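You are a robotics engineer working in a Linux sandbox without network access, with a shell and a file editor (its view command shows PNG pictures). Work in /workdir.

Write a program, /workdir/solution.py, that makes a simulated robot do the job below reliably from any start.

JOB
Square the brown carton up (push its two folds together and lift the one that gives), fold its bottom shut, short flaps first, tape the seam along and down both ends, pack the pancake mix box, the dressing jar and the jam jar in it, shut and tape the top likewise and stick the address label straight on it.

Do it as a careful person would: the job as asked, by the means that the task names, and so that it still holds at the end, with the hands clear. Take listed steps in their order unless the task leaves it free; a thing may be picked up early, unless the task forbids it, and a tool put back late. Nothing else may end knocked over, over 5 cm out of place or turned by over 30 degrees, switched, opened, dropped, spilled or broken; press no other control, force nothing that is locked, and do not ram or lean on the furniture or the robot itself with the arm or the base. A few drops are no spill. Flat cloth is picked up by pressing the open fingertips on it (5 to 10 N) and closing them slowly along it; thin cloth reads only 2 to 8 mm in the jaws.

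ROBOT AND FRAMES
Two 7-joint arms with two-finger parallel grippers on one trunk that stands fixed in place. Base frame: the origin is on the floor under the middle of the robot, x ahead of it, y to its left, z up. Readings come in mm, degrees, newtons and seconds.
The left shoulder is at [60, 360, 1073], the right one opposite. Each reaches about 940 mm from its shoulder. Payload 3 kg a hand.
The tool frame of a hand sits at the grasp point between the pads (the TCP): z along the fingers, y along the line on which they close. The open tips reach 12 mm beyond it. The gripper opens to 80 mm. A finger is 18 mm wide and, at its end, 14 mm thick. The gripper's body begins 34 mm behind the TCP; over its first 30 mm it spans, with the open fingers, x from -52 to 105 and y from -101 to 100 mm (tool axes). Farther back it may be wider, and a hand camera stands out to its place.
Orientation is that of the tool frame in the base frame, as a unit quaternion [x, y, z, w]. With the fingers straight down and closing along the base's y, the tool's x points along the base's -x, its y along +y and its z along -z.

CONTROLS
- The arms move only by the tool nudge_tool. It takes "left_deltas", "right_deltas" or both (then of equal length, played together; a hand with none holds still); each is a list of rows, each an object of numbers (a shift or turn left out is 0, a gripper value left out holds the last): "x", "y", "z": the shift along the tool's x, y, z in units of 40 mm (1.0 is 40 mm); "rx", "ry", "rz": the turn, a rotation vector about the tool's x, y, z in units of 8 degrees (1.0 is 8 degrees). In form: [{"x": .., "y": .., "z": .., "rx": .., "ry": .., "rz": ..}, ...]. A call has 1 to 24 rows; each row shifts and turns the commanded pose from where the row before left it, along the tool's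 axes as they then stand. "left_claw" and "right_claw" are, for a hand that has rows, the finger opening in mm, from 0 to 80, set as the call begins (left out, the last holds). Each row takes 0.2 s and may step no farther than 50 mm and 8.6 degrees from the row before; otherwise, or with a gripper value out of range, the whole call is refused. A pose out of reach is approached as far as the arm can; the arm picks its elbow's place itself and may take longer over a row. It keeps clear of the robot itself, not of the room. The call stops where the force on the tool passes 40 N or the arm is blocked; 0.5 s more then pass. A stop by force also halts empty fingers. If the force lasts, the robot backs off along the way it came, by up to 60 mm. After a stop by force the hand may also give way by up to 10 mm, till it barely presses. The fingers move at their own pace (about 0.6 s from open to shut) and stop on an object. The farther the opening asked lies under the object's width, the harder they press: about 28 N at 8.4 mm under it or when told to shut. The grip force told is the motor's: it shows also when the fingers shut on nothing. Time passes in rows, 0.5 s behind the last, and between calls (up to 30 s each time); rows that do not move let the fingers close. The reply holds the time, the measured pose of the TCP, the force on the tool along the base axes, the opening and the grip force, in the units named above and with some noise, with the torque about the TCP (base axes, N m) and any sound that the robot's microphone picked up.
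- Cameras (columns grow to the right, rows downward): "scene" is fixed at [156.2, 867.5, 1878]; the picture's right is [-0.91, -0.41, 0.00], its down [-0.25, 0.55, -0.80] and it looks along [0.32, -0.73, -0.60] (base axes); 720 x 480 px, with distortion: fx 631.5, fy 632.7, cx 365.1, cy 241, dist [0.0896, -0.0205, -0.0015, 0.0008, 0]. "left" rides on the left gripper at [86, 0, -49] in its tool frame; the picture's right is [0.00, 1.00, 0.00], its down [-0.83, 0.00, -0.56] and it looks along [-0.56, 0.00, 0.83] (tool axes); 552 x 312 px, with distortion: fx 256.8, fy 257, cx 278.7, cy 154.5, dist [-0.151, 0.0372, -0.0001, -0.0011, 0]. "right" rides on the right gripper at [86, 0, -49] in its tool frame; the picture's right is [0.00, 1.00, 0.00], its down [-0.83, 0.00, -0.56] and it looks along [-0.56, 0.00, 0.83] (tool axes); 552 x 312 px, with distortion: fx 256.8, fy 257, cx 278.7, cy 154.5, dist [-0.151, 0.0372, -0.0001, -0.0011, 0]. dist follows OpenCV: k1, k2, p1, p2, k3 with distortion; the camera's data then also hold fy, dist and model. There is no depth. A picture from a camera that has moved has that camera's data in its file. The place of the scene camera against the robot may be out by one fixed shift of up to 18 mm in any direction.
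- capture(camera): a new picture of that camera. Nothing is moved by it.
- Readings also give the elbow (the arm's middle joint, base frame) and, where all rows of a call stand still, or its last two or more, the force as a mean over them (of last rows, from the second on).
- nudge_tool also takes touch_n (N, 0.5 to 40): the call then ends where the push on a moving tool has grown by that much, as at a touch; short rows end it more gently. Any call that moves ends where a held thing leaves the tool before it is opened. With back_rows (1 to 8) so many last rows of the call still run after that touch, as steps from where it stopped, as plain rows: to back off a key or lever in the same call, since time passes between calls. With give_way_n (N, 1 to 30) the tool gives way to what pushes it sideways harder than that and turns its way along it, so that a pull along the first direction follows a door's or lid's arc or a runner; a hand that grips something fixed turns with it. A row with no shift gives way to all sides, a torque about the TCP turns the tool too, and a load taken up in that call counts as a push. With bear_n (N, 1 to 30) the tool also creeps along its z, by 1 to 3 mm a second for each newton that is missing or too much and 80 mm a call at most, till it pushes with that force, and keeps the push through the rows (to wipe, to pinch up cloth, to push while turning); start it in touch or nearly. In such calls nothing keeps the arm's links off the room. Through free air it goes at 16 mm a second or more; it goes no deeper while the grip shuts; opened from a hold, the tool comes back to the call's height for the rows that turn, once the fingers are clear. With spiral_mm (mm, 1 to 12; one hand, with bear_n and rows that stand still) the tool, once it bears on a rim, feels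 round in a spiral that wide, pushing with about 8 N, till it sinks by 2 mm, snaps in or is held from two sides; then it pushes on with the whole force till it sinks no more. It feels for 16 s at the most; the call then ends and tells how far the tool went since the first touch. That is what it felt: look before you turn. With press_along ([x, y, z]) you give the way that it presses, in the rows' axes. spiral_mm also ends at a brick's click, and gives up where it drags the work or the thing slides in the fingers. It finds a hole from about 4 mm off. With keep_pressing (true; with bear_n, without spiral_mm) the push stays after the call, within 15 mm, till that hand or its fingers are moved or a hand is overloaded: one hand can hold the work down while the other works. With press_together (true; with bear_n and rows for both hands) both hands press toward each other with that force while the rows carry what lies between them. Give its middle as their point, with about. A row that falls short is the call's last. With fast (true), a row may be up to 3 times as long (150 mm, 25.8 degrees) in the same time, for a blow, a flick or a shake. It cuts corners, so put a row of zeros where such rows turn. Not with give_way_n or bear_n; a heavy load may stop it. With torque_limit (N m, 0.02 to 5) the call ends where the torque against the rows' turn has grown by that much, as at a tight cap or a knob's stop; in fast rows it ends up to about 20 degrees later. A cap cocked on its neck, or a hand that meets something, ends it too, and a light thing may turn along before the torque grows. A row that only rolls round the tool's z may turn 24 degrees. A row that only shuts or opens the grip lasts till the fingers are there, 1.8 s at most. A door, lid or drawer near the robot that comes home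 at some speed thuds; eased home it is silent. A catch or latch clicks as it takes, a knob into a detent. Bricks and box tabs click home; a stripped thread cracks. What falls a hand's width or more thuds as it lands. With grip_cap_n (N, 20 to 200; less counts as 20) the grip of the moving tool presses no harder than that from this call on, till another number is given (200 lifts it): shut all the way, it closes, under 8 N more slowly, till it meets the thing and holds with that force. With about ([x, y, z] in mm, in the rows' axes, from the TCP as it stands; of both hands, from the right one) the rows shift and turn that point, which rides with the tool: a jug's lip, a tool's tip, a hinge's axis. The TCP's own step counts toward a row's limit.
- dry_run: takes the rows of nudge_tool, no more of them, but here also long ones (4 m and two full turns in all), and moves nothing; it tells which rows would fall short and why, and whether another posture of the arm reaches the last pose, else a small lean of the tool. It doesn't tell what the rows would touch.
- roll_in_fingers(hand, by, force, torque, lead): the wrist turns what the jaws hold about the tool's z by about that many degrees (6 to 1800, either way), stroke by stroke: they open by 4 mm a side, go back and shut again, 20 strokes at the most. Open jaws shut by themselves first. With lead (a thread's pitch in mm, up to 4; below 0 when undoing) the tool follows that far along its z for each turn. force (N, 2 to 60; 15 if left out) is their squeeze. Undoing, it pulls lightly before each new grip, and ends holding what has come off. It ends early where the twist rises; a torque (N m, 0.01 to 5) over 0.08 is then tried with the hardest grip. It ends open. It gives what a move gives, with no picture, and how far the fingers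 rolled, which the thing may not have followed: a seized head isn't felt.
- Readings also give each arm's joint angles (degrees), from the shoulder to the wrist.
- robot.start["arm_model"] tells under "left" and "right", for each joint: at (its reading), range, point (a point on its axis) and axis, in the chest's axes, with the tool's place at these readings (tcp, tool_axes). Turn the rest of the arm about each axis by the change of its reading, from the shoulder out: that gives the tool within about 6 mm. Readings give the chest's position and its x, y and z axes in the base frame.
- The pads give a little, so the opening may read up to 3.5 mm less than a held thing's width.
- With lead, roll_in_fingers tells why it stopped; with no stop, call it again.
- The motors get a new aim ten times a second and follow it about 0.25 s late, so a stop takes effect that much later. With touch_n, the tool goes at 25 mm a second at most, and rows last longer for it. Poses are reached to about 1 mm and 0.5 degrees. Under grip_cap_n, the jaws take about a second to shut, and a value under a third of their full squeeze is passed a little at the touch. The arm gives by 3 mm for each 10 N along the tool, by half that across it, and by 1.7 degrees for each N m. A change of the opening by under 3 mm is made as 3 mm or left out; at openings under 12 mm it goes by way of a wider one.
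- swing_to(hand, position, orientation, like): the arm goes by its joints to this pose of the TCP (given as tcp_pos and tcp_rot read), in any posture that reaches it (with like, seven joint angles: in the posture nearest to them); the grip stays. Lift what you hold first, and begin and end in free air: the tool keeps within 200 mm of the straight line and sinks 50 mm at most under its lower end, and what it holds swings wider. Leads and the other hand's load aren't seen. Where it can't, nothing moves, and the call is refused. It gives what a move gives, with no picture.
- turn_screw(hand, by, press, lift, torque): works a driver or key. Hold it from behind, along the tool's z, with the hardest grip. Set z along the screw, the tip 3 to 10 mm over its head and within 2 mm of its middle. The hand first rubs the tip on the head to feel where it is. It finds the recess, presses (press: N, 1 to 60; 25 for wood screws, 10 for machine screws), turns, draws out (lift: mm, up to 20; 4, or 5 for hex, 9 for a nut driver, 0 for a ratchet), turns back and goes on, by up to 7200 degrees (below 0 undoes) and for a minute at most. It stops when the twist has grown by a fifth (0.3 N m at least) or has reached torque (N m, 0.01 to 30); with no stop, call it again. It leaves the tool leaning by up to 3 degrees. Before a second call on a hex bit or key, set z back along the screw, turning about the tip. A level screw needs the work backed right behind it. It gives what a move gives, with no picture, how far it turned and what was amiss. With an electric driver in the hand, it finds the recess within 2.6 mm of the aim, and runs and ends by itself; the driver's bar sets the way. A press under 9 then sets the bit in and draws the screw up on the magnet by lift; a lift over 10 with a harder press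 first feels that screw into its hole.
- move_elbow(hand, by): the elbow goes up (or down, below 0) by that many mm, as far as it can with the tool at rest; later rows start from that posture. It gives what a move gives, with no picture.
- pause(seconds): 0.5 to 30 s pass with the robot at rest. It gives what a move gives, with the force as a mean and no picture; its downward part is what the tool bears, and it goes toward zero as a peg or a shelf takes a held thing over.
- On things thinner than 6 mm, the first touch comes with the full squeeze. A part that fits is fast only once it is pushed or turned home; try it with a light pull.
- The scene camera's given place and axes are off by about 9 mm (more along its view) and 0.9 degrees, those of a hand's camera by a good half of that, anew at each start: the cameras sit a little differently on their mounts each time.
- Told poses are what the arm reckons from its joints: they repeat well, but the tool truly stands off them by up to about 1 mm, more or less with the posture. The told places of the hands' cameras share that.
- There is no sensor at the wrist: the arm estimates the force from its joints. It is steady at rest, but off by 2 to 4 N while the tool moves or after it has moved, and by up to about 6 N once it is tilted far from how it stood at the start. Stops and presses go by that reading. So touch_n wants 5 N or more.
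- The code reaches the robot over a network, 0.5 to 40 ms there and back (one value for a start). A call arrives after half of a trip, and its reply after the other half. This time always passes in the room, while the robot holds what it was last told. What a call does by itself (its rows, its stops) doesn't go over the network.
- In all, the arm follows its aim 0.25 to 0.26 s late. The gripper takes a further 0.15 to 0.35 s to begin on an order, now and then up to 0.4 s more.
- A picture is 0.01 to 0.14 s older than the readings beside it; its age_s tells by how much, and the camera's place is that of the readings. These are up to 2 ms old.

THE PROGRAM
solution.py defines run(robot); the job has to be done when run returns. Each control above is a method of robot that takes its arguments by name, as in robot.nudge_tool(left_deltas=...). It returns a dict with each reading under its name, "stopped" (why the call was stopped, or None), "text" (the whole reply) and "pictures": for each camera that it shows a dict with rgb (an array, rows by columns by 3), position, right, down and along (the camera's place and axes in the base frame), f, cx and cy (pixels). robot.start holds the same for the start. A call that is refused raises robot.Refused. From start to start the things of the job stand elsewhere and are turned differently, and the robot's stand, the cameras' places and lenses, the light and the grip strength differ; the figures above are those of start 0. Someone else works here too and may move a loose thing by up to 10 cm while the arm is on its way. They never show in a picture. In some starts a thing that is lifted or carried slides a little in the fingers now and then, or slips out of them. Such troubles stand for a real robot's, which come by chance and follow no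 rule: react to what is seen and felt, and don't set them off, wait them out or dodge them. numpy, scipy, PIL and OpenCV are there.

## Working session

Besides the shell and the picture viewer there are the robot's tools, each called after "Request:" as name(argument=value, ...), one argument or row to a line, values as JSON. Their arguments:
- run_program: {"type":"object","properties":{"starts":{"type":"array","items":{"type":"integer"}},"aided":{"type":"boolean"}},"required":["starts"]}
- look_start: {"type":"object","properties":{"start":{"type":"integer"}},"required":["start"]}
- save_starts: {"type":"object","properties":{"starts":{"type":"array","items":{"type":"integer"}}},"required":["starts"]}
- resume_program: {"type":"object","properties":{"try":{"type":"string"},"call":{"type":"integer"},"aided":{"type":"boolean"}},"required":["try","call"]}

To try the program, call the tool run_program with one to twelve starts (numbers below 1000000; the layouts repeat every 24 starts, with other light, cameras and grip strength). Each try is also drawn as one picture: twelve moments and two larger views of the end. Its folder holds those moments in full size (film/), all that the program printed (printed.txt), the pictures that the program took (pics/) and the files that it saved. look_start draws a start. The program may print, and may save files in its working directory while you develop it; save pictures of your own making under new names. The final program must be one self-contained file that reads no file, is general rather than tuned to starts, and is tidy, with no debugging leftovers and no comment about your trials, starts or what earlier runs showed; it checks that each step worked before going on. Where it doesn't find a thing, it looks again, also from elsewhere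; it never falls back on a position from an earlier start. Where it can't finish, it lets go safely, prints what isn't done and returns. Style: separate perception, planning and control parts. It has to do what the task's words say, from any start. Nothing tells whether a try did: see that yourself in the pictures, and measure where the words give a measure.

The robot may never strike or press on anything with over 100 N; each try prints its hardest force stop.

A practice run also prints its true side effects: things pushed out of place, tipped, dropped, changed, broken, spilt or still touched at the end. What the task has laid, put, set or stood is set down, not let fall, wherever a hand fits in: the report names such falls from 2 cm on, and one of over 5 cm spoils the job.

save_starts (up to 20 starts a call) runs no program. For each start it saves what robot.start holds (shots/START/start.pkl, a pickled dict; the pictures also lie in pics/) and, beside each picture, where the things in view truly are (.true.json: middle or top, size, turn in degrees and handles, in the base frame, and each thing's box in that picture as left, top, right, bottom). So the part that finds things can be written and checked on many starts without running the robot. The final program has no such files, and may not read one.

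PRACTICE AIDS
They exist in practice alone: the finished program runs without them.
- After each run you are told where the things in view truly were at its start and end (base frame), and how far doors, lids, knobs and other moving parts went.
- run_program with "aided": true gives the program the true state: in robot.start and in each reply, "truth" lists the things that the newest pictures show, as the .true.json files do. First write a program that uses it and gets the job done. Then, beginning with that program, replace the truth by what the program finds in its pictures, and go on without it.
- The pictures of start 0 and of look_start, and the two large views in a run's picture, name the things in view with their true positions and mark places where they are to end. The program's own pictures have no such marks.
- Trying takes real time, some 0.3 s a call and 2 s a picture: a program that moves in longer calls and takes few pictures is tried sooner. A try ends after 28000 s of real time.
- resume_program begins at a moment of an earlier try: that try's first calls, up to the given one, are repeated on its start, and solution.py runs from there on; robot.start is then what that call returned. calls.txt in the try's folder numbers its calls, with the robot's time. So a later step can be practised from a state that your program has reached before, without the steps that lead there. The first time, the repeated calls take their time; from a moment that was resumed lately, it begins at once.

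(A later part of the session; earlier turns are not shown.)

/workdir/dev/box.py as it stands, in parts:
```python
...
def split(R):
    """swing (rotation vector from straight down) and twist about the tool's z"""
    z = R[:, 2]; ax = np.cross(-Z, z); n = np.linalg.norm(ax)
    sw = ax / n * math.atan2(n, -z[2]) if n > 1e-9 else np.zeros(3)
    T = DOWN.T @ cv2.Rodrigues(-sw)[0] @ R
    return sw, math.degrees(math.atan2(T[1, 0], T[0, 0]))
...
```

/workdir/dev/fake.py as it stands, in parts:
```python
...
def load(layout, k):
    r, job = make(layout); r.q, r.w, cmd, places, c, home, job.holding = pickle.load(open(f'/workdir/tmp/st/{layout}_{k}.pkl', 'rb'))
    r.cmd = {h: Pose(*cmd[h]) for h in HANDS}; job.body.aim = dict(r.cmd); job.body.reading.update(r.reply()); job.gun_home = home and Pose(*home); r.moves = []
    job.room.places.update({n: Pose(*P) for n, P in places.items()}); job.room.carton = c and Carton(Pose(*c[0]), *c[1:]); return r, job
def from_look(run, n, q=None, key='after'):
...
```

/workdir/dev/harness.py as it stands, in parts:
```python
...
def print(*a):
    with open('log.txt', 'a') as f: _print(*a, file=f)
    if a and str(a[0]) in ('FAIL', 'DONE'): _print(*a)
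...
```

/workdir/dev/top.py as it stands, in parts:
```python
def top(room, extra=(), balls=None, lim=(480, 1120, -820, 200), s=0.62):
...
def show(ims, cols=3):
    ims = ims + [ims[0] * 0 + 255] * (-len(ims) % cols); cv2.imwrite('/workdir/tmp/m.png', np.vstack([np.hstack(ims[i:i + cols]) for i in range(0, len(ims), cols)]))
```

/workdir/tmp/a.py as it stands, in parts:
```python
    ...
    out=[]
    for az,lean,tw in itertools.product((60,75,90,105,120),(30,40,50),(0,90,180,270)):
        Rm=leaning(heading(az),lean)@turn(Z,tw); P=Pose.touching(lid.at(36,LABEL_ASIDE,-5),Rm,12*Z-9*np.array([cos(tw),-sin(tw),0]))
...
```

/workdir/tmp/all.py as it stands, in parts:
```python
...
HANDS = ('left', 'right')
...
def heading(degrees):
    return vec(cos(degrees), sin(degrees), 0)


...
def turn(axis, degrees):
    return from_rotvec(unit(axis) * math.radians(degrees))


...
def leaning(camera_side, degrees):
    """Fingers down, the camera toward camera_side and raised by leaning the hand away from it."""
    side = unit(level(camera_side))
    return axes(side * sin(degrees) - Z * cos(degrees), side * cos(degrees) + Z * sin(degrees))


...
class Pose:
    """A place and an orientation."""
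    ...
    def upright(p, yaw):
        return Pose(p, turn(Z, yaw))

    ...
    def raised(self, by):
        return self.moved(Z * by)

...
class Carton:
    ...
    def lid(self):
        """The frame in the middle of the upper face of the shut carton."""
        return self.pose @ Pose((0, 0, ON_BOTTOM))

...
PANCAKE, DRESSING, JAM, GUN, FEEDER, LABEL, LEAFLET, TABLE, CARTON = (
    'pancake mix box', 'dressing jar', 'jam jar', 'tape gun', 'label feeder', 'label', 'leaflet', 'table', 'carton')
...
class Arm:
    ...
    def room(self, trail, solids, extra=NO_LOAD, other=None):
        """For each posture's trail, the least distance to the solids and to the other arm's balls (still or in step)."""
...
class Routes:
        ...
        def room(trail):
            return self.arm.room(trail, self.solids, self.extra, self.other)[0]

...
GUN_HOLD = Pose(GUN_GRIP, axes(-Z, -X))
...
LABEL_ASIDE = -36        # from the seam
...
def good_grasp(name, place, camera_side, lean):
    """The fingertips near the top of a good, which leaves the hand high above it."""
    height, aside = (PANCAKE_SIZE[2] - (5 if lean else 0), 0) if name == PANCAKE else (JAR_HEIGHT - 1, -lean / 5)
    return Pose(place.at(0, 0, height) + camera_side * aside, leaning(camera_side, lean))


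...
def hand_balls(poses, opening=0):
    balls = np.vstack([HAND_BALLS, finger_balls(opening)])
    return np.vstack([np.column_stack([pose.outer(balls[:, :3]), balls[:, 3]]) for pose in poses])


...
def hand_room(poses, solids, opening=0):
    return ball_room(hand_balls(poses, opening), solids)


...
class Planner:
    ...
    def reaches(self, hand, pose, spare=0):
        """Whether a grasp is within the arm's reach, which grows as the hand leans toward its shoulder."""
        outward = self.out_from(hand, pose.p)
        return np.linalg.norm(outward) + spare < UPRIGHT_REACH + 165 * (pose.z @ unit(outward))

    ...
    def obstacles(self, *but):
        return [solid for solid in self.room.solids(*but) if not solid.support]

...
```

```bash
cd /workdir && sed -i 's/for az,lean,tw in itertools.product((60,75,90,105,120),(30,40,50),(0,90,180,270)):/for az,lean,tw in itertools.product((60,90,120,140),(-15,-30,-45),(0,90,180,270)):/' tmp/a.py && time OMP_NUM_THREADS=1 python3 tmp/a.py; grep -A22 "== 11" runs/082_start3/log.txt runs/082_start1/log.txt | cut -c1-220
```

```text
[[ 97.  58. -83. 131. 110.  29.  32.]]
aside 36 cam 1 lay 27 peel 23 [ -11.   11.   24.  127.  -99.   12. -165.]
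   [(25, 90, -45, 90, 18, -5, 36), (15, 90, -30, 90, 9, 0, 30), (8, 90, -45, 0, 3, 0, 27), (5, 90, -45, 180, 0, 0, 40), (3, 90, -45, 270, -2, -5, 27), (3, 60, -30, 0, 28, 3, 1), (3, 60, -45, 0, 36, 0, 0)]
aside 36 cam -1 lay 27 peel 20 [  2.  11.  10. 126. -98.  10.  16.]
   [(25, 90, -45, 90, 18, -5, 36), (15, 90, -30, 90, 9, 0, 30), (10, 90, -45, 180, 4, 0, 40), (10, 90, -45, 0, 4, 0, 27), (3, 90, -45, 270, -2, -5, 27), (3, 60, -30, 0, 28, 3, 1), (3, 60, -45, 0, 41, 0, 0)]
aside -36 cam 1 lay 27 peel 23 [ -70.   37.   81.  132. -111.   33. -179.]
   [(25, 90, -45, 90, 18, -24, 27), (14, 90, -30, 90, 9, -1, 15), (8, 90, -45, 0, 3, -19, 24), (5, 90, -45, 180, 0, 0, 23), (3, 90, -45, 270, -2, -24, 24), (0, 140, -30, 90, -37, -1, 0), (0, 140, -45, 270, -36, -25, 0)]
aside -36 cam -1 lay 27 peel 20 [ -32.   11.   38.  128. -109.    8.   17.]
   [(25, 90, -45, 90, 18, -24, 27), (14, 90, -30, 90, 9, -1, 15), (10, 90, -45, 180, 4, 0, 23), (10, 90, -45, 0, 4, -19, 23), (3, 90, -45, 270, -2, -24, 24), (0, 140, -30, 90, -37, -1, 0), (0, 140, -45, 270, -30, -25, 0)]
runs/082_start3/log.txt:== 11 label 1644 call 716
runs/082_start3/log.txt-   77 t1650   cart 131/141 [ 643.9 -212. ] 0.4 [90 90 90 90] 92.2 err[-0.8 -0.6 -0.2] true 90 90 90 90 skew 87.7  
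runs/082_start3/log.txt-   78 t1654 r   labe 42/42 [ 740.5 -582.1] -7 err(-0.5 -1.1 0.2)  
runs/082_start3/log.txt-   79 t1664 r MISS  [ 740.5 -582.1] -7 err(-0.5 -1.1 0.2)  
runs/082_start3/log.txt-   80 t1669 r   labe 42/42 [ 740.5 -581.8] -7 err(-0.5 -0.8 0.2)  
runs/082_start3/log.txt-   81 t1675 r MISS  [ 740.5 -581.8] -7 err(-0.5 -0.8 0.2)  
runs/082_start3/log.txt-   82 t1695 over [ 1.2 -0.5  0. ] [-1.3  1.3 -0.4] 0.4 rips 0 snaps 1 (array([-2.2, -8.8, 58.8]), 56)
runs/082_start3/log.txt-   83 t1751   cart 111/142 [ 643.2 -211.5] 0.0 [90 90 90 90] 92.2 err[-0.7 -0.2 -0.2] true 90 90 90 90 skew 87.7  
runs/082_start3/log.txt-   84 t1753  labe 42/42 (array([  5.8, -38.5,   0.5]), -0.02846269001759083, 0)
runs/082_start3/log.txt-  NOTE label (array([  5.1, -38.8,   0. ]), -0.08699978242755327)
runs/082_start3/log.txt-DONE 1763
--
runs/082_start1/log.txt:== 11 label 1464 call 650
runs/082_start1/log.txt-   68 t1472   cart 134/143 [ 651.4 -208.4] -1.5 [90 90 90 90] 92.2 err[-0.   1.1 -0.2] true 90 90 90 90 skew 87.9  
runs/082_start1/log.txt-   69 t1478 r   labe 34/42 [ 684.4 -607.3] 14 err(2.4 1.7 -0.0)  
runs/082_start1/log.txt-   70 t1483 r MISS  [ 684.4 -607.3] 14 err(2.4 1.7 -0.0)  
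runs/082_start1/log.txt-   71 t1488 r   labe 34/42 [ 684.3 -607.5] 14 err(2.3 1.5 -0.0)  
runs/082_start1/log.txt-   72 t1493 r MISS  [ 684.3 -607.5] 14 err(2.3 1.5 -0.0)  
runs/082_start1/log.txt-   73 t1515 over [1.  0.9 1.7] [-0.6  0.6  0.2] 0.3 rips 0 snaps 1 (array([-1.4, -6.9, 52.9]), 55)
runs/082_start1/log.txt-   74 t1570   cart 116/142 [ 651.5 -208.7] -1.8 [90 90 90 90] 92.2 err[ 0.5  0.7 -0.2] true 90 90 90 90 skew 87.9  
runs/082_start1/log.txt-   75 t1573  labe 34/42 (array([63.3,  6.6,  0.5]), -11.226368090816905, 0)
runs/082_start1/log.txt-  NOTE label (array([63.7,  9. ,  0. ]), 78.73550151811433)
runs/082_start1/log.txt-   76 t1573 state [ 37. -36. -14. 147.  -9.  67.  29.] [ 55.  36. -53.  88.  24.  89. -15.]
runs/082_start1/log.txt-  TROUBLE the label is askew [('label', 2432)]
runs/082_start1/log.txt-   77 t1585   cart 116/142 [ 651.2 -208.3] -1.7 [90 90 90 90] 92.2 err[ 0.2  1.2 -0.2] true 90 90 90 90 skew 87.9  
runs/082_start1/log.txt-   78 t1624   cart 111/141 [ 651.1 -208. ] -1.7 [90 90 90 90] 92.2 err[-0.3  1.4 -0.2] true 90 90 90 90 skew 87.9  
runs/082_start1/log.txt-   79 t1628  labe 41/42 (array([63.8,  5.9,  0.5]), -11.34419055076171, 0)
runs/082_start1/log.txt-  NOTE label (array([64.4,  8.7,  0. ]), 78.63828152186888)
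runs/082_start1/log.txt-   80 t1628 state [ 37. -36. -14. 147.  -9.  67.  29.] [-5. 27. 24. 89. -9. 86.  6.]
runs/082_start1/log.txt-  TROUBLE the label is askew [('label', 2432)]
runs/082_start1/log.txt-   81 t1638   cart 109/141 [ 650.6 -208.3] -1.6 [90 90 90 90] 92.2 err[-0.8  1.2 -0.2] true 90 90 90 90 skew 87.9  
runs/082_start1/log.txt-   82 t1677   cart 107/142 [ 651.1 -208.2] -1.5 [90 90 90 90] 92.2 err[-0.2  1.2 -0.2] true 90 90 90 90 skew 87.9  
runs/082_start1/log.txt-   83 t1679  labe 34/42 (array([63.7,  5.9,  0.5]), -11.473834027581745, 0)
runs/082_start1/log.txt-  NOTE label (array([64.2,  8.9,  0. ]), 78.51351770363843)
runs/082_start1/log.txt-   84 t1679 state [ 37. -36. -14. 147.  -9.  67.  29.] [-5. 27. 24. 90. -9. 85.  6.]
real	0m4.368s
user	0m4.249s
sys	0m0.055s
```

```bash
cd /workdir && cat tmp/gt.py | head -30; OMP_NUM_THREADS=1 python3 tmp/gt.py 082 | cut -c1-200; OMP_NUM_THREADS=1 python3 tmp/hw.py; cat dev/see.py | cut -c1-200
```

```text
import glob,re,sys
for f in sorted(sum((glob.glob('runs/%s_start*/log.txt'%r) for r in sys.argv[1:]),[])):
    row=''
    for l in open(f):
        m=re.match(r'\s*NOTE sunk (.*)',l)
        if m:
            if row: print(row)
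            row='%-12s S %s'%(f[5:-8],m.group(1)[:14] if '(' in m.group(1) or '[' in m.group(1) else m.group(1)[:4])
        m=re.match(r'\s*(\d+) t\d+ (far|top|near) \[.*?\] \[(.*?)\] ([\d.]+) .*array\(\[(.*?)\]\), (\d+)',l)
        if m: row+=' | %s#%s %s %s'%(m.group(2)[0],m.group(1),' '.join(m.group(5).replace(',',' ').split()),m.group(6))+(' F%s'%m.group(3).split()[0] if m.group(2)!='top' else '')
        m=re.match(r'\s*NOTE (rips|cut) (.*)',l)
        if m: row+=' '+m.group(2)
    if row: print(row)
082_start0   S 1.67 | f#19 -41.9 17.7 1.5 90 F3.1 | t#20 -42.6 17.9 1.6 90 [4, 11, 3] | n#21 -42.7 17.3 1.4 90 F-7.1 (18, ['snap'])
082_start0   S -0.0 | f#56 -42. 18.5 -1.3 90 F2.9 | t#57 -42.7 19.5 -0.7 90 [6, 11, 4] | n#58 -43. 17.1 -1. 90 F-11.6 (16, ['snap'])
082_start1   S 2.32 | f#19 -43.7 17.8 -2.4 90 F4.9 | t#20 -43.7 20.5 -2. 90 [4, 11, 2] | n#21 -42.4 16.6 -2.5 90 F-8.6 (24, [])
082_start1   S 5.94 | f#59 -43.6 17.5 3.3 90 F2. | t#60 -43.3 17.8 3.1 90 [4, 11, 3] | n#61 -42. 16.7 3.5 90 F-12.9 (16, ['snap'])
082_start12  S 2.37 | f#19 -40.3 17.9 1.3 90 F2.4 | t#20 -40.3 17.6 1.7 90 [4, 11, 3] | n#21 -40.1 16.3 1.4 90 F-2.4 (18, ['snap'])
082_start14  S 8.57 | f#17 -41. 17.1 2. 90 F3.4 | t#18 -41.1 17.8 2.2 90 [4, 11, 3] | n#19 -41.1 17.9 2.2 90 F-7.7 (18, ['snap'])
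082_start14  S 8.47 | f#56 -43.4 17.9 1.2 90 F3.5 | t#57 -43.1 18.1 1.3 90 [5, 11, 3] | n#58 -42.9 18.2 1.5 90 F-7. (20, ['snap'])
082_start17  S 4.10 | f#20 -42.7 17.5 0.4 90 F3.4 | t#21 -43.2 18. -0.3 90 [4, 11, 2] | n#22 -41.7 17.1 -0.6 90 F-6.4 (20, ['snap'])
082_start17  S 4.01 | f#65 -42. 17.1 0.6 90 F4.2 | t#66 -41.5 18. 0.5 90 [4, 11, 3] | n#67 -40.9 17.2 0.6 90 F-11.2 (16, ['snap'])
082_start2   S 5.50 | f#28 -42.5 18. 2. 91 F4.6 | t#29 -43. 18.4 1.8 90 [4, 12, 4] | n#30 -42.8 17.9 2.5 90 F-4.3 (20, ['snap'])
082_start2   S -8.8 | f#67 -40.9 17.6 6.6 99 F6.3 | t#68 -43.1 18.1 1.2 91 [0, 0, 0] | n#69 -43. 16.9 2. 89 F-4.4 (24, [])
082_start3   S 3.15 | f#25 -44.4 18. 1.6 90 F3.3 | t#26 -44.4 20.2 0.5 90 [4, 10, 2] | n#27 -44.7 17.3 0.5 90 F-10.3 (24, [])
082_start3   S 2.32 | f#68 -40.2 17.8 0.7 90 F2.6 | t#69 -40.2 17.6 1. 90 [4, 11, 3] | n#70 -40.8 17.5 0.6 90 F-7.7 (18, ['snap'])
082_start8   S -0.1 | f#17 -41.2 17.1 6.4 93 F2.5 | t#18 -42.8 17.3 5.1 90 [3, 3, 0] | n#19 -42.3 17.5 5. 89 F-9.7 (18, ['snap'])
082_start8   S 1.72 | f#25 -43.2 17.7 2.3 91 F2.2 | t#26 -44.2 18.7 1.1 90 [4, 11, 1] | n#27 -41.1 17.6 0.5 90 F-13.4 (20, ['snap'])
082_start8   S 2.90 | f#33 -43.3 19.5 1.5 90 F1.3 | t#34 -43. 19.7 1.3 90 [4, 10, 1] | n#35 -41.7 17.7 1.5 90 F-12.6 (22, ['snap'])
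082_start9   S 6.96 | f#23 -43.3 17.7 2.4 90 F4. | t#24 -42.3 16.9 2.4 90 [3, 11, 2] | n#25 -41.3 17.4 2.4 90 F-5. (18, ['snap'])
082_start9   S 5.81 | f#70 -45.4 19.3 0.6 90 F7.1 | t#71 -45.8 19.1 1.3 90 [5, 11, 3] | n#72 -44.9 16.9 1.9 90 F-5.9 (20, ['snap'])
082_0     | z 1.5 90:   0.7   2.1 | z 1.6 90:   1.3   4.0 | z 1.4 90:   0.7  -0.0
082_0     | z-1.3 90:  -1.4  -0.1 | z-0.7 90:  -1.1   1.8 | z-1.0 90:  -1.0   3.3
082_1     | z-2.4 90:  -0.7  -0.8 | z-2.0 90:  -0.9   1.0 | z-2.5 90:  -0.8  -2.9
082_1     | z 3.3 90:   3.5   4.2 | z 3.1 90:   3.9   5.6 | z 3.5 90:   4.0   7.6
082_12    | z 1.3 90:  -5.7  -6.6 | z 1.7 90:  -5.7  -6.9 | z 1.4 90:  -6.2  -9.0
082_14    | z 2.0 90:   0.5  -0.6 | z 2.2 90:  -0.4  -9.3 | z 2.2 90:  -1.0 -15.3
082_14    | z 1.2 90:   0.7   1.8 | z 1.3 90:   0.4   2.9 | z 1.5 90:  -1.1 -15.8
082_17    | z 0.4 90:  -2.0  -1.5 | z-0.3 90:  -2.3  -2.7 | z-0.6 90:  -2.2  -5.4
082_17    | z 0.6 90:  -1.6  -1.0 | z 0.5 90:  -1.3   0.5 | z 0.6 90:  -1.8  -1.2
082_2     | z 2.0 91:   7.5   5.9 | z 1.8 90:   7.5   6.6 | z 2.5 90:   8.1   7.0
082_2     | z 6.6 99:   5.8  35.3 | z 1.2 91:   5.7  11.0 | z 2.0 89:   6.6  12.4
082_3     | z 1.6 90:  -0.4  -1.6 | z 0.5 90:  -1.9  -9.3 | z 0.5 90:  -0.5  -3.9
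082_3     | z 0.7 90:  -1.3  -2.6 | z 1.0 90:  -1.2  -1.9 | z 0.6 90:  -1.0  -2.0
082_8     | z 6.4 93:   9.2  19.8 | z 5.1 90:   9.6  13.1 | z 5.0 89:   9.3  15.2
082_8     | z 2.3 91:   6.4   7.5 | z 1.1 90:   5.6   4.2 | z 0.5 90:   6.1   2.9
082_8     | z 1.5 90:   6.5   5.2 | z 1.3 90:   5.9   4.1 | z 1.5 90:   6.8   3.5
082_9     | z 2.4 90:   4.0   3.7 | z 2.4 90:   4.4   5.9 | z 2.4 90:   3.9   2.3
082_9     | z 0.6 90:   2.0  -0.2 | z 1.3 90:   2.5   2.6 | z 1.9 90:   2.9   5.0
078_1     | z 4.6 90:   5.2   5.8 | z 4.6 90:   5.8   8.2 | z 5.1 90:   5.1   5.4
078_1     | z-0.4 90:   0.9   3.4 | z 0.6 90:   0.6   3.2 | z-0.0 90:   0.4  -1.0
078_1     | z 1.0 90:   1.5   3.3 | z 0.7 90:   1.8   5.2 | z 1.1 90:   1.6   4.6
078_3     | z 9.8 90:   8.1   5.4 | z10.0 91:   8.5   9.3 | z 9.4 90:   8.1   5.8
078_15    | z 3.4 90:  -1.3  -4.5 | z 3.3 90:  -3.6 -23.1 | z 2.6 90:  -1.1  -4.6
078_15    | z-0.3 91:  -4.9  -4.9 | z-1.2 90:  -4.9  -4.9 | z-0.6 90:  -3.8  -9.0
"""offline perception tests on saved looks"""
import sys, glob, pickle, time
exec(compile(''.join(open(f).read() for f in sorted(glob.glob('/workdir/src/*.py'))), '/workdir/tmp/all.py', 'exec'))
open('/workdir/tmp/all.py', 'w').write(''.join(open(f).read() for f in sorted(glob.glob('/workdir/src/*.py'))))
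np.set_printoptions(precision=1, suppress=True, linewidth=200)
def look(f):
    d = pickle.load(open(f, 'rb'))
    for v in d['views']:
        v['rgb'] = cv2.imdecode(v['png'], 1); v.setdefault('hand', 'right')
        if 'hiding' not in v:
            T = Pose(*d['tool']); b = finger_balls(d['opening']); v['hiding'] = np.column_stack([T.outer(b[:, :3]), b[:, 3]])
    return d
def state(s):
    r = Room(); r.places.update({n: Pose(*P) for n, P in s['places'].items()}); c = s['carton']
    r.carton = c and Carton(Pose(*c['pose']), c['upper'], c['lower'], c['skew'], c.get('taped', False))
    if c and not s.get('centred') and not r.carton.stands(): r.carton = Carton.lying(r.carton.changed(skew=90).floor(), c['skew'])
    return r
class Spy(Eyes):
    log = []; ims = []
    def report(s, name, thing, views, shown, agreeing):
        s.log.append('%s %d/%d' % (name[:4], agreeing.sum(), np.sum(shown))); s.last = name, thing, views, shown, agreeing
    def draw(s, Z=2, only=None):
        name, thing, views, shown, agreeing = s.last; out = []
        o = thing if isinstance(thing, Outline) else s.outline(name, thing)
        for k, v in enumerate(views):
            im = cv2.resize(np.clip(v.rgb * 135 * (0.6 + 0.4 * v.clear[..., None]), 0, 255).astype(np.uint8)[:, :, ::-1], None, fx=Z, fy=Z, interpolation=cv2.INTER_CUBIC)
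            for p, a in zip(v.project(o.points[shown[k]]), agreeing[k][shown[k]]):
                cv2.circle(im, tuple(np.round(((p + .5) * Z - .5) * 16).astype(int)), 16, (0, 255, 0) if a else (255, 0, 0), -1, cv2.LINE_AA, 4)
            out.append(im)
        return out
def mont(ims, cols, f='/workdir/tmp/m.png'):
    ims = ims + [ims[0] * 0] * (-len(ims) % cols); cv2.imwrite(f, np.vstack([np.hstack(ims[i:i + cols]) for i in range(0, len(ims), cols)]))
def err(a, b, name=''):
    if isinstance(a, Carton):
        e = a.pose.p[:2] - b.pose.p[:2]; y = math.degrees(to_rotvec(a.pose.R @ b.pose.R.T)[2])
        return '(%.1f %.1f %.1f)' % (*e, y) + (' flaps %s skew %.1f' % (np.array(a.upper) - b.upper, a.skew) if a.skew > 10 else '')
    return '(%.1f %.1f %.1f)' % (*(a.p - b.p)[:2], 0 if 'jar' in name else wrap(a.yaw - b.yaw, 180 if name == PANCAKE else 360))
def true_state(d):
    r = state(d['after']); T = d['truth']
    for n in (*GOODS, GUN, FEEDER, LEAFLET):
        t = T.get({GUN: 'red tape gun'}.get(n, n))
        if t: r.places[n] = Pose.upright((*t['centre'][:2], 740), t['yaw'] + 90 * (n in (FEEDER, LEAFLET)))
    r.places[TABLE] = Pose((792, -331, 740)); return r
def calibrated(run, verbose=True):
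    d = next(d for d in map(look, sorted(glob.glob(run + '/look*.pkl'))[:3]) if d['kind'] == 'calibrate'); true = true_state(d); e = Spy(Room()); e.log = []
    t = time.time(); ok = e.survey(d['views'][:3]); t1 = time.time()
    show = lambda: print('  ', *['%s%s' % (n[:4], err(P, true.places[n], n)) for n, P in e.room.places.items()], e.room.carton and err(e.room.carton, true.carton))
    if verbose: print(run[-11:], ok, *e.log); show()
    if ok: e.calibrate(d['views'])
    if verbose: show(); m = e.mounts['right']; print('   mount', m.p, np.round(np.degrees(to_rotvec(m.R)), 2).tolist(), e.log[-1], 'cpu %.1f %.1f' % (t1 - t, time.time() - t1))
    return e
def replay(e,files,ims=None,kinds=('locate','inspect')):
    for f in files:
        d=look(f)
        if d['kind'] not in kinds: continue
        e.room=state(d['prior']); tr=state(d['after']); t=time.time(); e.log=[]
        for r in (e.room,tr): r.places[TABLE]=Pose((792,-331,740))
        if d['kind']=='locate':
            ok=e.locate(d['name'],d['views'][0]); out=err(e.room.places[d['name']],tr.places[d['name']],d['name'])
        else: ok=e.inspect(d['views']); out=err(e.room.carton,tr.carton)
        print(f[14:17],f[-7:-4],d['views'][0]['hand'][0],'' if ok else 'MISS',*e.log,out,'%.1fs'%(time.time()-t))
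        if ims is not None and d['kind']=='inspect': ims+=e.draw(1.5)
```

```bash
cd /workdir && grep -E "NOTE (marks|rips|cut)" runs/082*/log.txt | sed 's/runs.082_start//; s/.log.txt: *NOTE//' | cut -c1-260 | awk '{printf "%s ", $0; if ($2=="cut") printf "\n"}' | sed -E 's/[0-9]+ (rips|cut)/\1/g' | cut -c1-260; grep -n top_down solution.py | tail -3; tail -8 solution.py
```

```text
0 marks r(120,-49) r(120,-34) r(120,-15) r(118,2) r(67,12) r(67,12) rrr(-2,12) rrrr(-70,12) rr(-105,11) r(-118,-8) r(-118,-24) r(-117,-43) rips [4, 11, 3] cut (18, ['snap']) 
0 marks rsr(119,-51) sr(118,-46) r(118,-37) r(118,-17) r(116,2) r(65,9) rrrr(-5,7) rrrr(-75,7) rr(-109,6) r(-121,-12) r(-120,-22) r(-120,-42) sr(-120,-52) rips [6, 11, 4] cut (16, ['snap']) 
1 marks r(119,-48) r(119,-33) r(119,-14) r(117,2) rrrrr(-5,7) rrrr(-74,6) rr(-109,5) r(-119,-20) r(-118,-37) rips [4, 11, 2] cut (24, []) 
1 marks r(120,-46) r(120,-37) r(119,-18) r(117,3) rr(65,13) rrrr(-3,13) rrrr(-72,13) r(-107,13) r(-119,-15) r(-119,-19) r(-119,-39) rips [4, 11, 3] cut (16, ['snap']) 
12 marks r(118,-53) r(117,-39) r(117,-20) r(113,2) rr(62,10) rrrr(-5,11) rrrr(-74,11) r(-111,8) r(-118,-6) r(-119,-21) r(-118,-41) rips [4, 11, 3] cut (18, ['snap']) 
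14 marks r(119,-48) r(119,-33) r(119,-14) r(117,2) rr(65,11) rrrr(-3,11) rrrr(-71,12) r(-108,10) r(-118,1) r(-118,-22) r(-117,-42) rips [4, 11, 3] cut (18, ['snap']) 
14 marks r(120,-53) sr(119,-47) r(119,-36) r(119,-12) r(117,3) rr(65,12) rrrr(-4,11) rrrr(-72,11) r(-108,11) r(-119,-1) r(-120,-24) r(-120,-42) rips [5, 11, 3] cut (20, ['snap']) 
17 marks r(119,-48) r(119,-35) r(119,-15) r(118,2) r(67,12) rrrr(-1,12) rrrr(-71,11) rr(-106,10) r(-117,-23) r(-117,-43) rips [4, 11, 2] cut (20, ['snap']) 
17 marks r(120,-49) r(119,-35) r(119,-16) r(117,2) rr(67,12) rrrr(-2,12) rrrr(-71,11) r(-105,11) r(-118,-6) r(-118,-22) r(-118,-41) rips [4, 11, 3] cut (16, ['snap']) 
2 marks r(116,-43) r(116,-34) r(116,1) r(114,4) r(65,12) r(65,12) rrrr(-4,11) rrrr(-73,10) rr(-109,9) r(-118,1) r(-118,1) r(-119,-21) r(-118,-41) rips [4, 12, 4] cut (20, ['snap']) 
2 marks rips [0, 0, 0] cut (24, []) 
3 marks r(122,-46) r(122,-32) r(121,-12) r(120,4) r(68,10) rrrr(-2,8) rrr(-71,7) rr(-106,6) r(-117,-34) r(-116,-43) rips [4, 10, 2] cut (24, []) 
3 marks r(121,-48) r(120,-40) r(120,-20) r(118,1) rr(64,10) rrrr(-4,10) rrrr(-72,11) r(-110,8) r(-117,-5) r(-117,-20) r(-117,-41) rips [4, 11, 3] cut (18, ['snap']) 
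8 marks r(118,-33) r(118,-8) r(113,9) r(64,12) sr(-73,12) r(-107,12) rips [3, 3, 0] cut (18, ['snap']) 
8 marks r(116,-48) r(116,-34) r(116,-10) r(114,4) rrrrr(-3,8) rrrr(-72,9) rr(-106,9) r(-115,-31) rips [4, 11, 1] cut (20, ['snap']) 
8 marks r(112,-45) r(113,-35) r(112,-11) r(111,3) rrrr(-5,5) rrrr(-73,6) rr(-107,7) r(-115,-39) rips [4, 10, 1] cut (22, ['snap']) 
9 marks r(122,-44) r(121,-28) r(120,1) r(69,13) r(68,13) rrr(0,13) rrrr(-68,13) rr(-103,13) r(-116,-12) r(-115,-38) rips [3, 11, 2] cut (18, ['snap']) 
9 marks r(118,-52) sr(118,-41) r(118,-29) r(118,-13) r(115,6) r(65,12) rrrr(-6,11) rrrr(-75,11) rr(-110,10) r(-121,-9) r(-122,-39) sr(-122,-55) rips [5, 11, 3] cut (20, ['snap']) 
1841:        self.top_down = 50
2356:        down = self.top_down if self.room.carton.lower == SHUT else 58
2557:    job.top_down = (44, 48, 52)[int(round(robot.start['left_tcp_pos'][0] * 10)) % 3]; print('  NOTE down', job.top_down)
    def closed():
        close(); ends(job)
    closed.__name__ = 'close'
    b.move, b.ask, job.roll_tape, job.close = moved, asked, rolled, closed
def run(robot):
    job = dev_job(robot); watch_tape(job)
    job.top_down = (44, 48, 52)[int(round(robot.start['left_tcp_pos'][0] * 10)) % 3]; print('  NOTE down', job.top_down)
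    steps(job)
```

```bash
cd /workdir
cat dev/top.py; grep -A14 "== 3" runs/082_start5/log.txt | cut -c1-200; head -5 runs/082_start5/log.txt | cut -c1-300
```

```text
def top(room, extra=(), balls=None, lim=(480, 1120, -820, 200), s=0.62):
    W, H = int((lim[3] - lim[2]) * s), int((lim[1] - lim[0]) * s); im = np.full((H, W, 3), 255, np.uint8)
    px = lambda P: np.round(np.column_stack([(lim[3] - P[:, 1]) * s, (lim[1] - P[:, 0]) * s])).astype(np.int32)
    if balls is not None:
        for b in balls: cv2.circle(im, tuple(map(int, px(b[None])[0])), int(b[3] * s), (255, 235, 220), -1)
    def draw(solids, col):
        for x in solids: cv2.polylines(im, [cv2.convexHull(px(x.corners()))], True, col, 1, cv2.LINE_AA)
    for n, P in room.places.items(): draw([x.placed(P) for x in SHAPES[n][:1 if n == TABLE else 9]], {GUN: (0, 0, 255), DRESSING: (0, 160, 0), JAM: (0, 0, 200), PANCAKE: (0, 180, 220)}.get(n, (0, 0, 0)))
    if room.carton: draw(room.carton.solids(), (40, 90, 150))
    for n, P in extra: draw([x.placed(P) for x in SHAPES[n]], (255, 100, 0))
    for y, col in ((-360, (200, 0, 200)), (360, (0, 200, 0))):
        for r in (790, 905): cv2.circle(im, tuple(map(int, px(np.array([[60, y]]))[0])), int(r * s), col, 1)
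    return im
def show(ims, cols=3):
    ims = ims + [ims[0] * 0 + 255] * (-len(ims) % cols); cv2.imwrite('/workdir/tmp/m.png', np.vstack([np.hstack(ims[i:i + cols]) for i in range(0, len(ims), cols)]))
== 3 close 214 call 94
   10 t228 r   tape 86/86 [ 951.2 -591.9] 88 err(0.2 -0.9 -0.8)  
   11 t266 r   tape 89/101 [ 952.3 -592.4] 88 err(1.3 -1.4 -0.6)  
   12 t291 r   tape 86/86 [ 873.5 -563.1] 103 err(0.5 -0.1 -0.6)  
   13 t291 state [ 38. -36. -15. 147.  -9.  68.  29.] [ -8.  49. -19.  60.  19.  70. -58.]
  TROUBLE there is no room to take the tape gun [('closed', 2552), ('close', 2209), ('stage_gun', 2302), ('gun_fetching', 1607)]
   14 t332 r   tape 86/86 [ 874.  -562.7] 103 err(1.0 0.3 -0.6)  
   15 t332 state [ 38. -36. -15. 147.  -9.  68.  29.] [ -8.  50. -19.  59.  19.  71. -57.]
  TROUBLE there is no room to take the tape gun [('closed', 2552), ('close', 2209), ('stage_gun', 2302), ('gun_fetching', 1607)]
   16 t372 r   tape 85/86 [ 873.8 -562.8] 103 err(0.8 0.2 -0.6)  
   17 t372 state [ 38. -36. -15. 147.  -9.  68.  29.] [ -8.  50. -20.  59.  19.  71. -57.]
  TROUBLE there is no room to take the tape gun [('closed', 2552), ('close', 2209), ('stage_gun', 2302), ('gun_fetching', 1607)]
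FAIL there is no room to take the tape gun
 t410 L [ 399.5  230.5 1100.5] F[ 0.  -1.4 -1. ] w30.2 R [ 431.9 -518.2 1101.7] F[-1.   0.1 -0.8] w80.0
  NOTE down 44
== 0 survey 0 call 0
  survey 3 True  leaf 93/96 labe 84/84 tape 157/166 panc 72/72 dres 30/33 jam  29/29 cart 615/754
    1 t39 7  all 2340/2941 mount [-2.7  3.2 -1.5] [-0.   0.1  0.2] tabl [ 793.3 -330.7] 0 leaf [ 948.1 -184.1] -4 labe [ 672.8 -573.3] -4 tape [ 950.9 -591.2] 88 panc [648.1 -35.9] -76 dres [801.6 -81. ] -0 jam  [775.4  85.7] 0
== 1 square_up 39 call 15
```

```bash
cd /workdir && cat > tmp/a.py <<'E'
exec(open('/workdir/dev/fake.py').read().split("if __name__")[0]); exec(open('/workdir/dev/top.py').read())
r,job=from_look('082_start5',12); p=job.planner
g=Pose.upright((793,-456,740),128)
a=top(job.room,[(GUN,g)],hand_balls([g@GUN_HOLD],50),s=0.8)
r,job=from_look('082_start16',1); b=top(job.room,s=0.8)
r,job=from_look('082_start12',1); c=top(job.room,s=0.8)
r,job=from_look('082_start5',1); d=top(job.room,s=0.8)
show([a,b,c,d],2)
E
python3 tmp/a.py; grep -E "TROUBLE|FAIL|==" runs/082_start16/log.txt runs/082_start12/log.txt | cut -c1-250
```

```text
runs/082_start16/log.txt:== 0 survey 0 call 0
runs/082_start16/log.txt:== 1 square_up 41 call 14
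runs/082_start16/log.txt:  TROUBLE the pancake mix box cannot be shifted [('square_up', 2093), ('make_room', 2057), ('clear', 2034), ('shift', 2025)]
runs/082_start16/log.txt:  TROUBLE the pancake mix box cannot be shifted [('square_up', 2093), ('make_room', 2057), ('clear', 2034), ('shift', 2025)]
runs/082_start16/log.txt:  TROUBLE the pancake mix box cannot be shifted [('square_up', 2093), ('make_room', 2057), ('clear', 2034), ('shift', 2025)]
runs/082_start16/log.txt:FAIL the pancake mix box cannot be shifted
runs/082_start12/log.txt:== 0 survey 0 call 0
runs/082_start12/log.txt:== 1 square_up 39 call 15
runs/082_start12/log.txt:== 2 stand_up 177 call 80
runs/082_start12/log.txt:== 3 close 214 call 94
runs/082_start12/log.txt:== 4 return_gun 612 call 286
runs/082_start12/log.txt:== 5 turn_over 668 call 306
runs/082_start12/log.txt:== 6 open_out 761 call 335
runs/082_start12/log.txt:== 7 pack 811 call 349
runs/082_start12/log.txt:  TROUBLE the right hand cannot reach there [('pack', 2044), ('carry', 2000), ('approach', 1906), ('<lambda>', 2044), ('packing', 1581), ('best', 1398)]
runs/082_start12/log.txt:FAIL Traceback (most recent call last):
```

View /workdir/tmp/m.png

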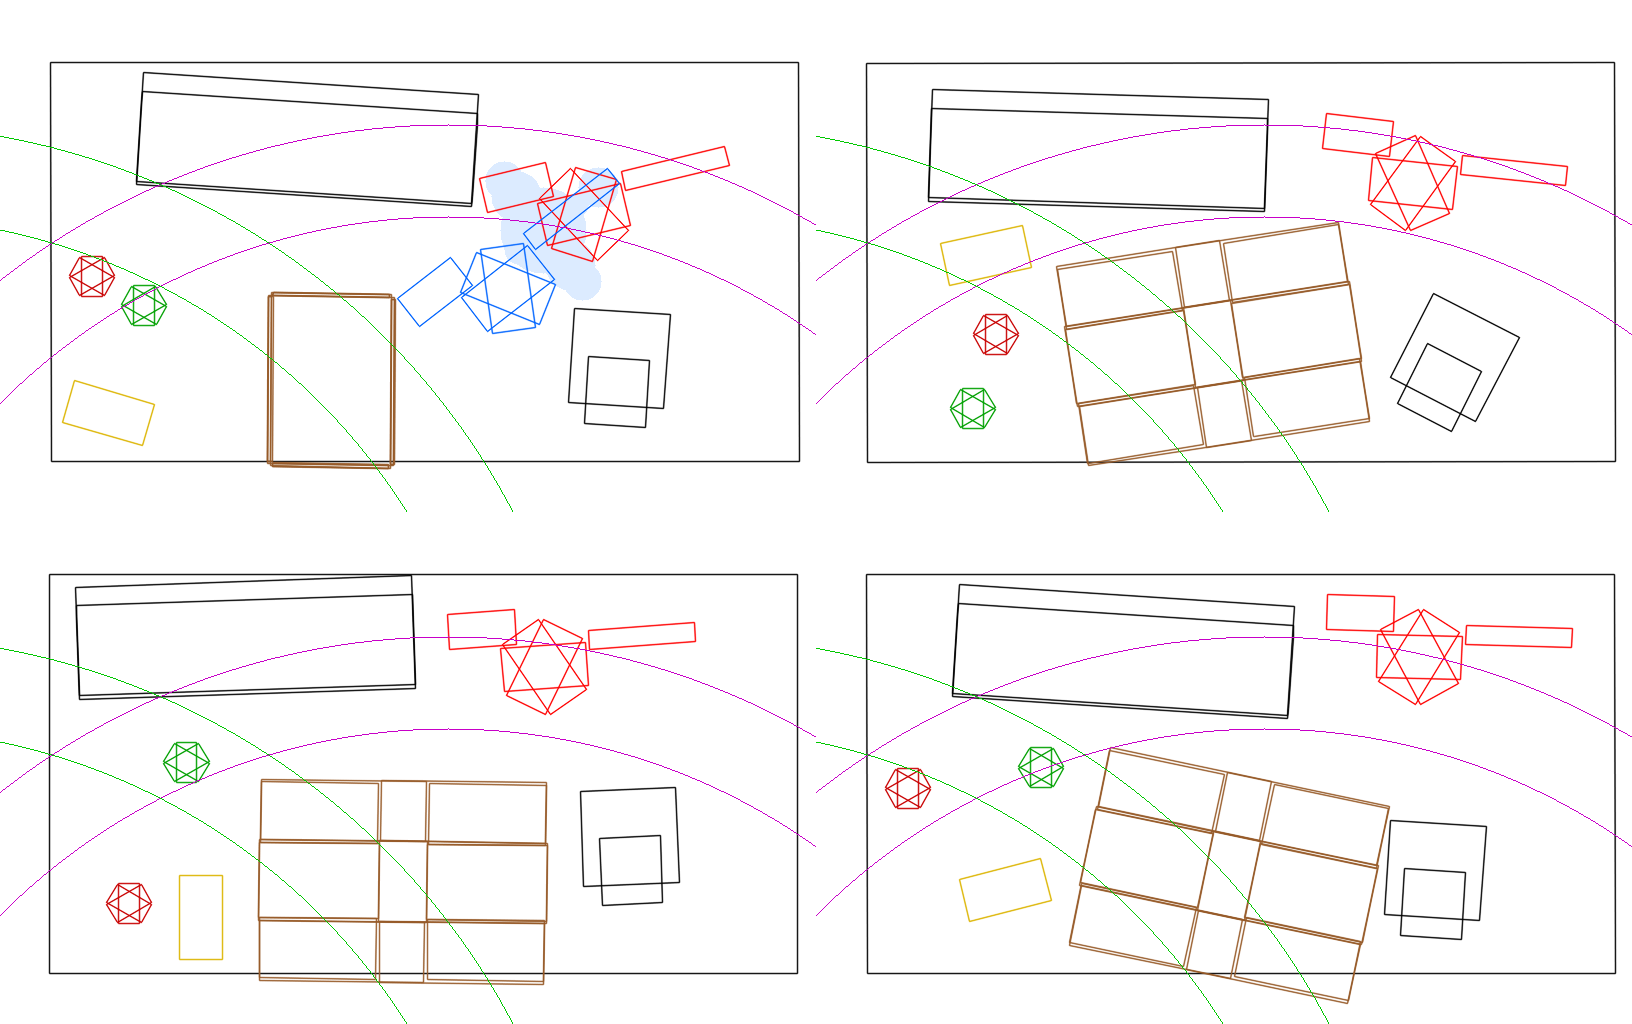

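```bash
cd /workdir && grep -A60 "== 6" runs/082_start12/log.txt | cut -c1-170 | head -48; cat > tmp/a.py <<'E'
exec(open('/workdir/dev/fake.py').read().split("if __name__")[0]); exec(open('/workdir/dev/top.py').read())
r,job=from_look('082_start16',1); p=job.planner; P=job.room.places[PANCAKE]; solids=p.obstacles(PANCAKE)
for hand in HANDS:
  for along in (0,-20,20,-35,35):
    for side in (0,180):
      row=''
      for lean in (0,14,28,42,55,-14,-28):
        g=good_grasp(PANCAKE,P@Pose((along,0,0)),heading(P.yaw+side),lean)
        row+=' %3d:%4.0f%s'%(lean,hand_room([g,g.raised(40),g.raised(90)],solids,76),'*' if p.reaches(hand,g) else ' ')
      print(hand,along,side,row)
E
python3 tmp/a.py
```

```text
== 6 open_out 761 call 335
   31 t770   cart 214/295 [ 650.4 -214.7] 0.8 [1 1 0 0] 92.2 err[ 1.5  0.8 -0.2] true 0 0 1 0 skew 87.7  
   32 t811   cart 247/282 [ 651.4 -214. ] 0.7 [-75   0 -63  -2] 92.2 err[ 1.5  1.5 -0.2] true -69 0 -67 0 skew 87.7  
== 7 pack 811 call 349
   33 t820   cart 288/317 [ 651.2 -213.7] 0.8 [-73  -1 -66  -1] 92.2 err[ 1.3  1.8 -0.2] true -69 0 -67 0 skew 87.7  
   34 t834 r   panc 36/36 [708.3  84.9] 0 err(0.3 1.9 -0.2)  
   35 t841 r   panc 30/36 [707.7  85. ] 0 err(-0.3 2.0 -0.1)  
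   36 t874 r   panc 26/36 [ 652.5 -215.8] 91 err(-0.5 0.2 0.1)  
   37 t876   cart 258/304 [ 652.1 -213.8] 0.4 [-73  -2 -64  -1] 92.2 err[ 1.6  1.7 -0.2] true -69 -1 -67 0 skew 87.7  
   38 t891 r   jam  17/17 [602.9  67.9] 0 err(-0.1 0.9 0.0)  
   39 t904 r   jam  18/18 [602.8  67.9] 0 err(-0.2 0.9 0.0)  
   40 t938 r   jam  16/16 [ 841.8 -307.3] 0 err(0.8 1.7 0.0)  
   41 t946 r   jam  18/18 [ 841.4 -307.7] 0 err(0.4 1.3 0.0)  
   42 t970 r   jam  17/17 [ 844.2 -351.2] 0 err(0.2 2.8 0.0)  
   43 t976 r   jam  18/18 [ 844.3 -351.3] 0 err(0.3 2.7 0.0)  
   44 t996 r   jam  17/17 [ 843.2 -397.4] -1 err(0.2 2.6 0.0)  
   45 t1002 r   jam  18/18 [ 843.3 -397.3] -1 err(0.3 2.7 0.0)  
   46 t1021 r   dres 17/17 [806.1 -32.3] 0 err(0.1 1.7 0.0)  
   47 t1021 state [ 38. -35. -15. 147.  -9.  68.  29.] [ 15.  53.  18.  50. -14.  84.   5.]
  TROUBLE the right hand cannot reach there [('pack', 2044), ('carry', 2000), ('approach', 1906), ('<lambda>', 2044), ('packing', 1581), ('best', 1398)]
    SHORT ['right hand out of reach, approached as far as the arm can: row 8 (row 8: the arm is stretched; short by 10.0 mm and 0.0 degrees)'] [37.6, -35.2, -14.7, 146.9,
FAIL Traceback (most recent call last):
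  File "solution.py", line 1854, in attempt
    return step()
  File "solution.py", line 2044, in pack
    self.carry(name, lambda: planner.packing(name))
    ~~~~~~~~~~^^^^^^^^^^^^^^^^^^^^^^^^^^^^^^^^^^^^^
  File "solution.py", line 2000, in carry
    hand, path, change = self.approach(name, plan, 76)
                         ~~~~~~~~~~~~~^^^^^^^^^^^^^^^^
  File "solution.py", line 1906, in approach
    (hand, path), before = plan(), places[name]
                           ~~~~^^
  File "solution.py", line 2044, in <lambda>
    self.carry(name, lambda: planner.packing(name))
                             ~~~~~~~~~~~~~~~^^^^^^
  File "solution.py", line 1581, in packing
    return 'right', self.best(paths(), name, CARTON, opening=70)
                    ~~~~~~~~~^^^^^^^^^^^^^^^^^^^^^^^^^^^^^^^^^^^
  File "solution.py", line 1398, in best
    raise Trouble('the %s hand cannot reach there' % hand)
<run_path>.Trouble: the right hand cannot reach there

During handling of the above exception, another exception occurred:

Traceback (most recent call last):
  File "solution.py", line 2524, in steps
    try: complaint = job.attempt(step)
left 0 0    0:  -3   14:  -2   28:  -3*  42:  -8*  55:  -9* -14:  -9  -28: -13 
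left 0 180    0:  -3   14:  -9   28: -13   42: -18   55: -23  -14:  -2  -28:  -3*
left -20 0    0:   1   14:   2   28:   2*  42:   3*  55:   4* -14:  -4  -28:  -8 
left -20 180    0:   1   14:  -4   28:  -8   42: -14   55: -19  -14:   2  -28:   2*
left 20 0    0:  -8   14:  -7   28:  -6   42: -10*  55: -20* -14: -13  -28: -18 
left 20 180    0:  -8   14: -13   28: -18   42: -23   55: -28  -14:  -7  -28:  -6 
left -35 0    0:   5   14:   6*  28:   8*  42:  11*  55:  14* -14:  -0  -28:  -5 
left -35 180    0:   5   14:  -0   28:  -5   42: -10   55: -20  -14:   6* -28:   8*
left 35 0    0: -11   14: -10   28:  -9   42: -10*  55: -20* -14: -17  -28: -21 
left 35 180    0: -11   14: -17   28: -21   42: -26   55: -31  -14: -10  -28:  -9 
right 0 0    0:  -3   14:  -2   28:  -3   42:  -8   55:  -9  -14:  -9  -28: -13 
right 0 180    0:  -3   14:  -9   28: -13   42: -18   55: -23* -14:  -2  -28:  -3 
right -20 0    0:   1   14:   2   28:   2   42:   3   55:   4  -14:  -4  -28:  -8 
right -20 180    0:   1   14:  -4   28:  -8   42: -14   55: -19  -14:   2  -28:   2 
right 20 0    0:  -8   14:  -7   28:  -6   42: -10   55: -20  -14: -13  -28: -18 
right 20 180    0:  -8   14: -13   28: -18   42: -23   55: -28* -14:  -7  -28:  -6 
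right -35 0    0:   5   14:   6   28:   8   42:  11   55:  14  -14:  -0  -28:  -5 
right -35 180    0:   5   14:  -0   28:  -5   42: -10   55: -20  -14:   6  -28:   8 
right 35 0    0: -11   14: -10   28:  -9   42: -10   55: -20  -14: -17  -28: -21 
right 35 180    0: -11   14: -17   28: -21   42: -26   55: -31* -14: -10  -28:  -9 
```

```bash
cd /workdir && cat > tmp/surveys.py <<'E'
import glob,pickle,re
out={}
for d in sorted(glob.glob('/workdir/runs/0[78]*_start*')):
    for f in sorted(glob.glob(d+'/look00[1-4].pkl')):
        x=pickle.load(open(f,'rb'))
        if x['kind']=='calibrate' and x['after'].get('centred') and len(x['after']['places'])==7: out[int(d.split('start')[1])%24]=(d[-12:],x['after']); break
print({k:v[0] for k,v in sorted(out.items())}); pickle.dump({k:v[1] for k,v in out.items()},open('/workdir/dev/surveys.pkl','wb'))
E
python3 tmp/surveys.py; ls -d runs/07[48]* runs/081* | tr '\n' ' '
```

```text
{0: 's/082_start0', 1: 's/082_start1', 2: 's/082_start2', 3: 's/082_start3', 4: 's/081_start4', 5: 's/082_start5', 6: 's/081_start6', 7: 's/082_start7', 8: 's/082_start8', 9: 's/082_start9', 10: '/078_start10', 11: '/074_start11', 12: '/082_start12', 13: '/081_start13', 14: '/082_start14', 15: '/078_start15', 16: '/082_start16', 17: '/082_start17', 18: '/078_start18', 20: '/078_start20', 22: '/074_start22'}
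runs/074_start0 runs/074_start11 runs/074_start15 runs/074_start18 runs/074_start20 runs/074_start22 runs/074_start3 runs/074_start7 runs/078_start0 runs/078_start1 runs/078_start10 runs/078_start12 runs/078_start15 runs/078_start18 runs/078_start2 runs/078_start20 runs/078_start3 runs/078_start5 runs/078_start7 runs/078_start9 runs/081_start0 runs/081_start13 runs/081_start4 runs/081_start6 
```

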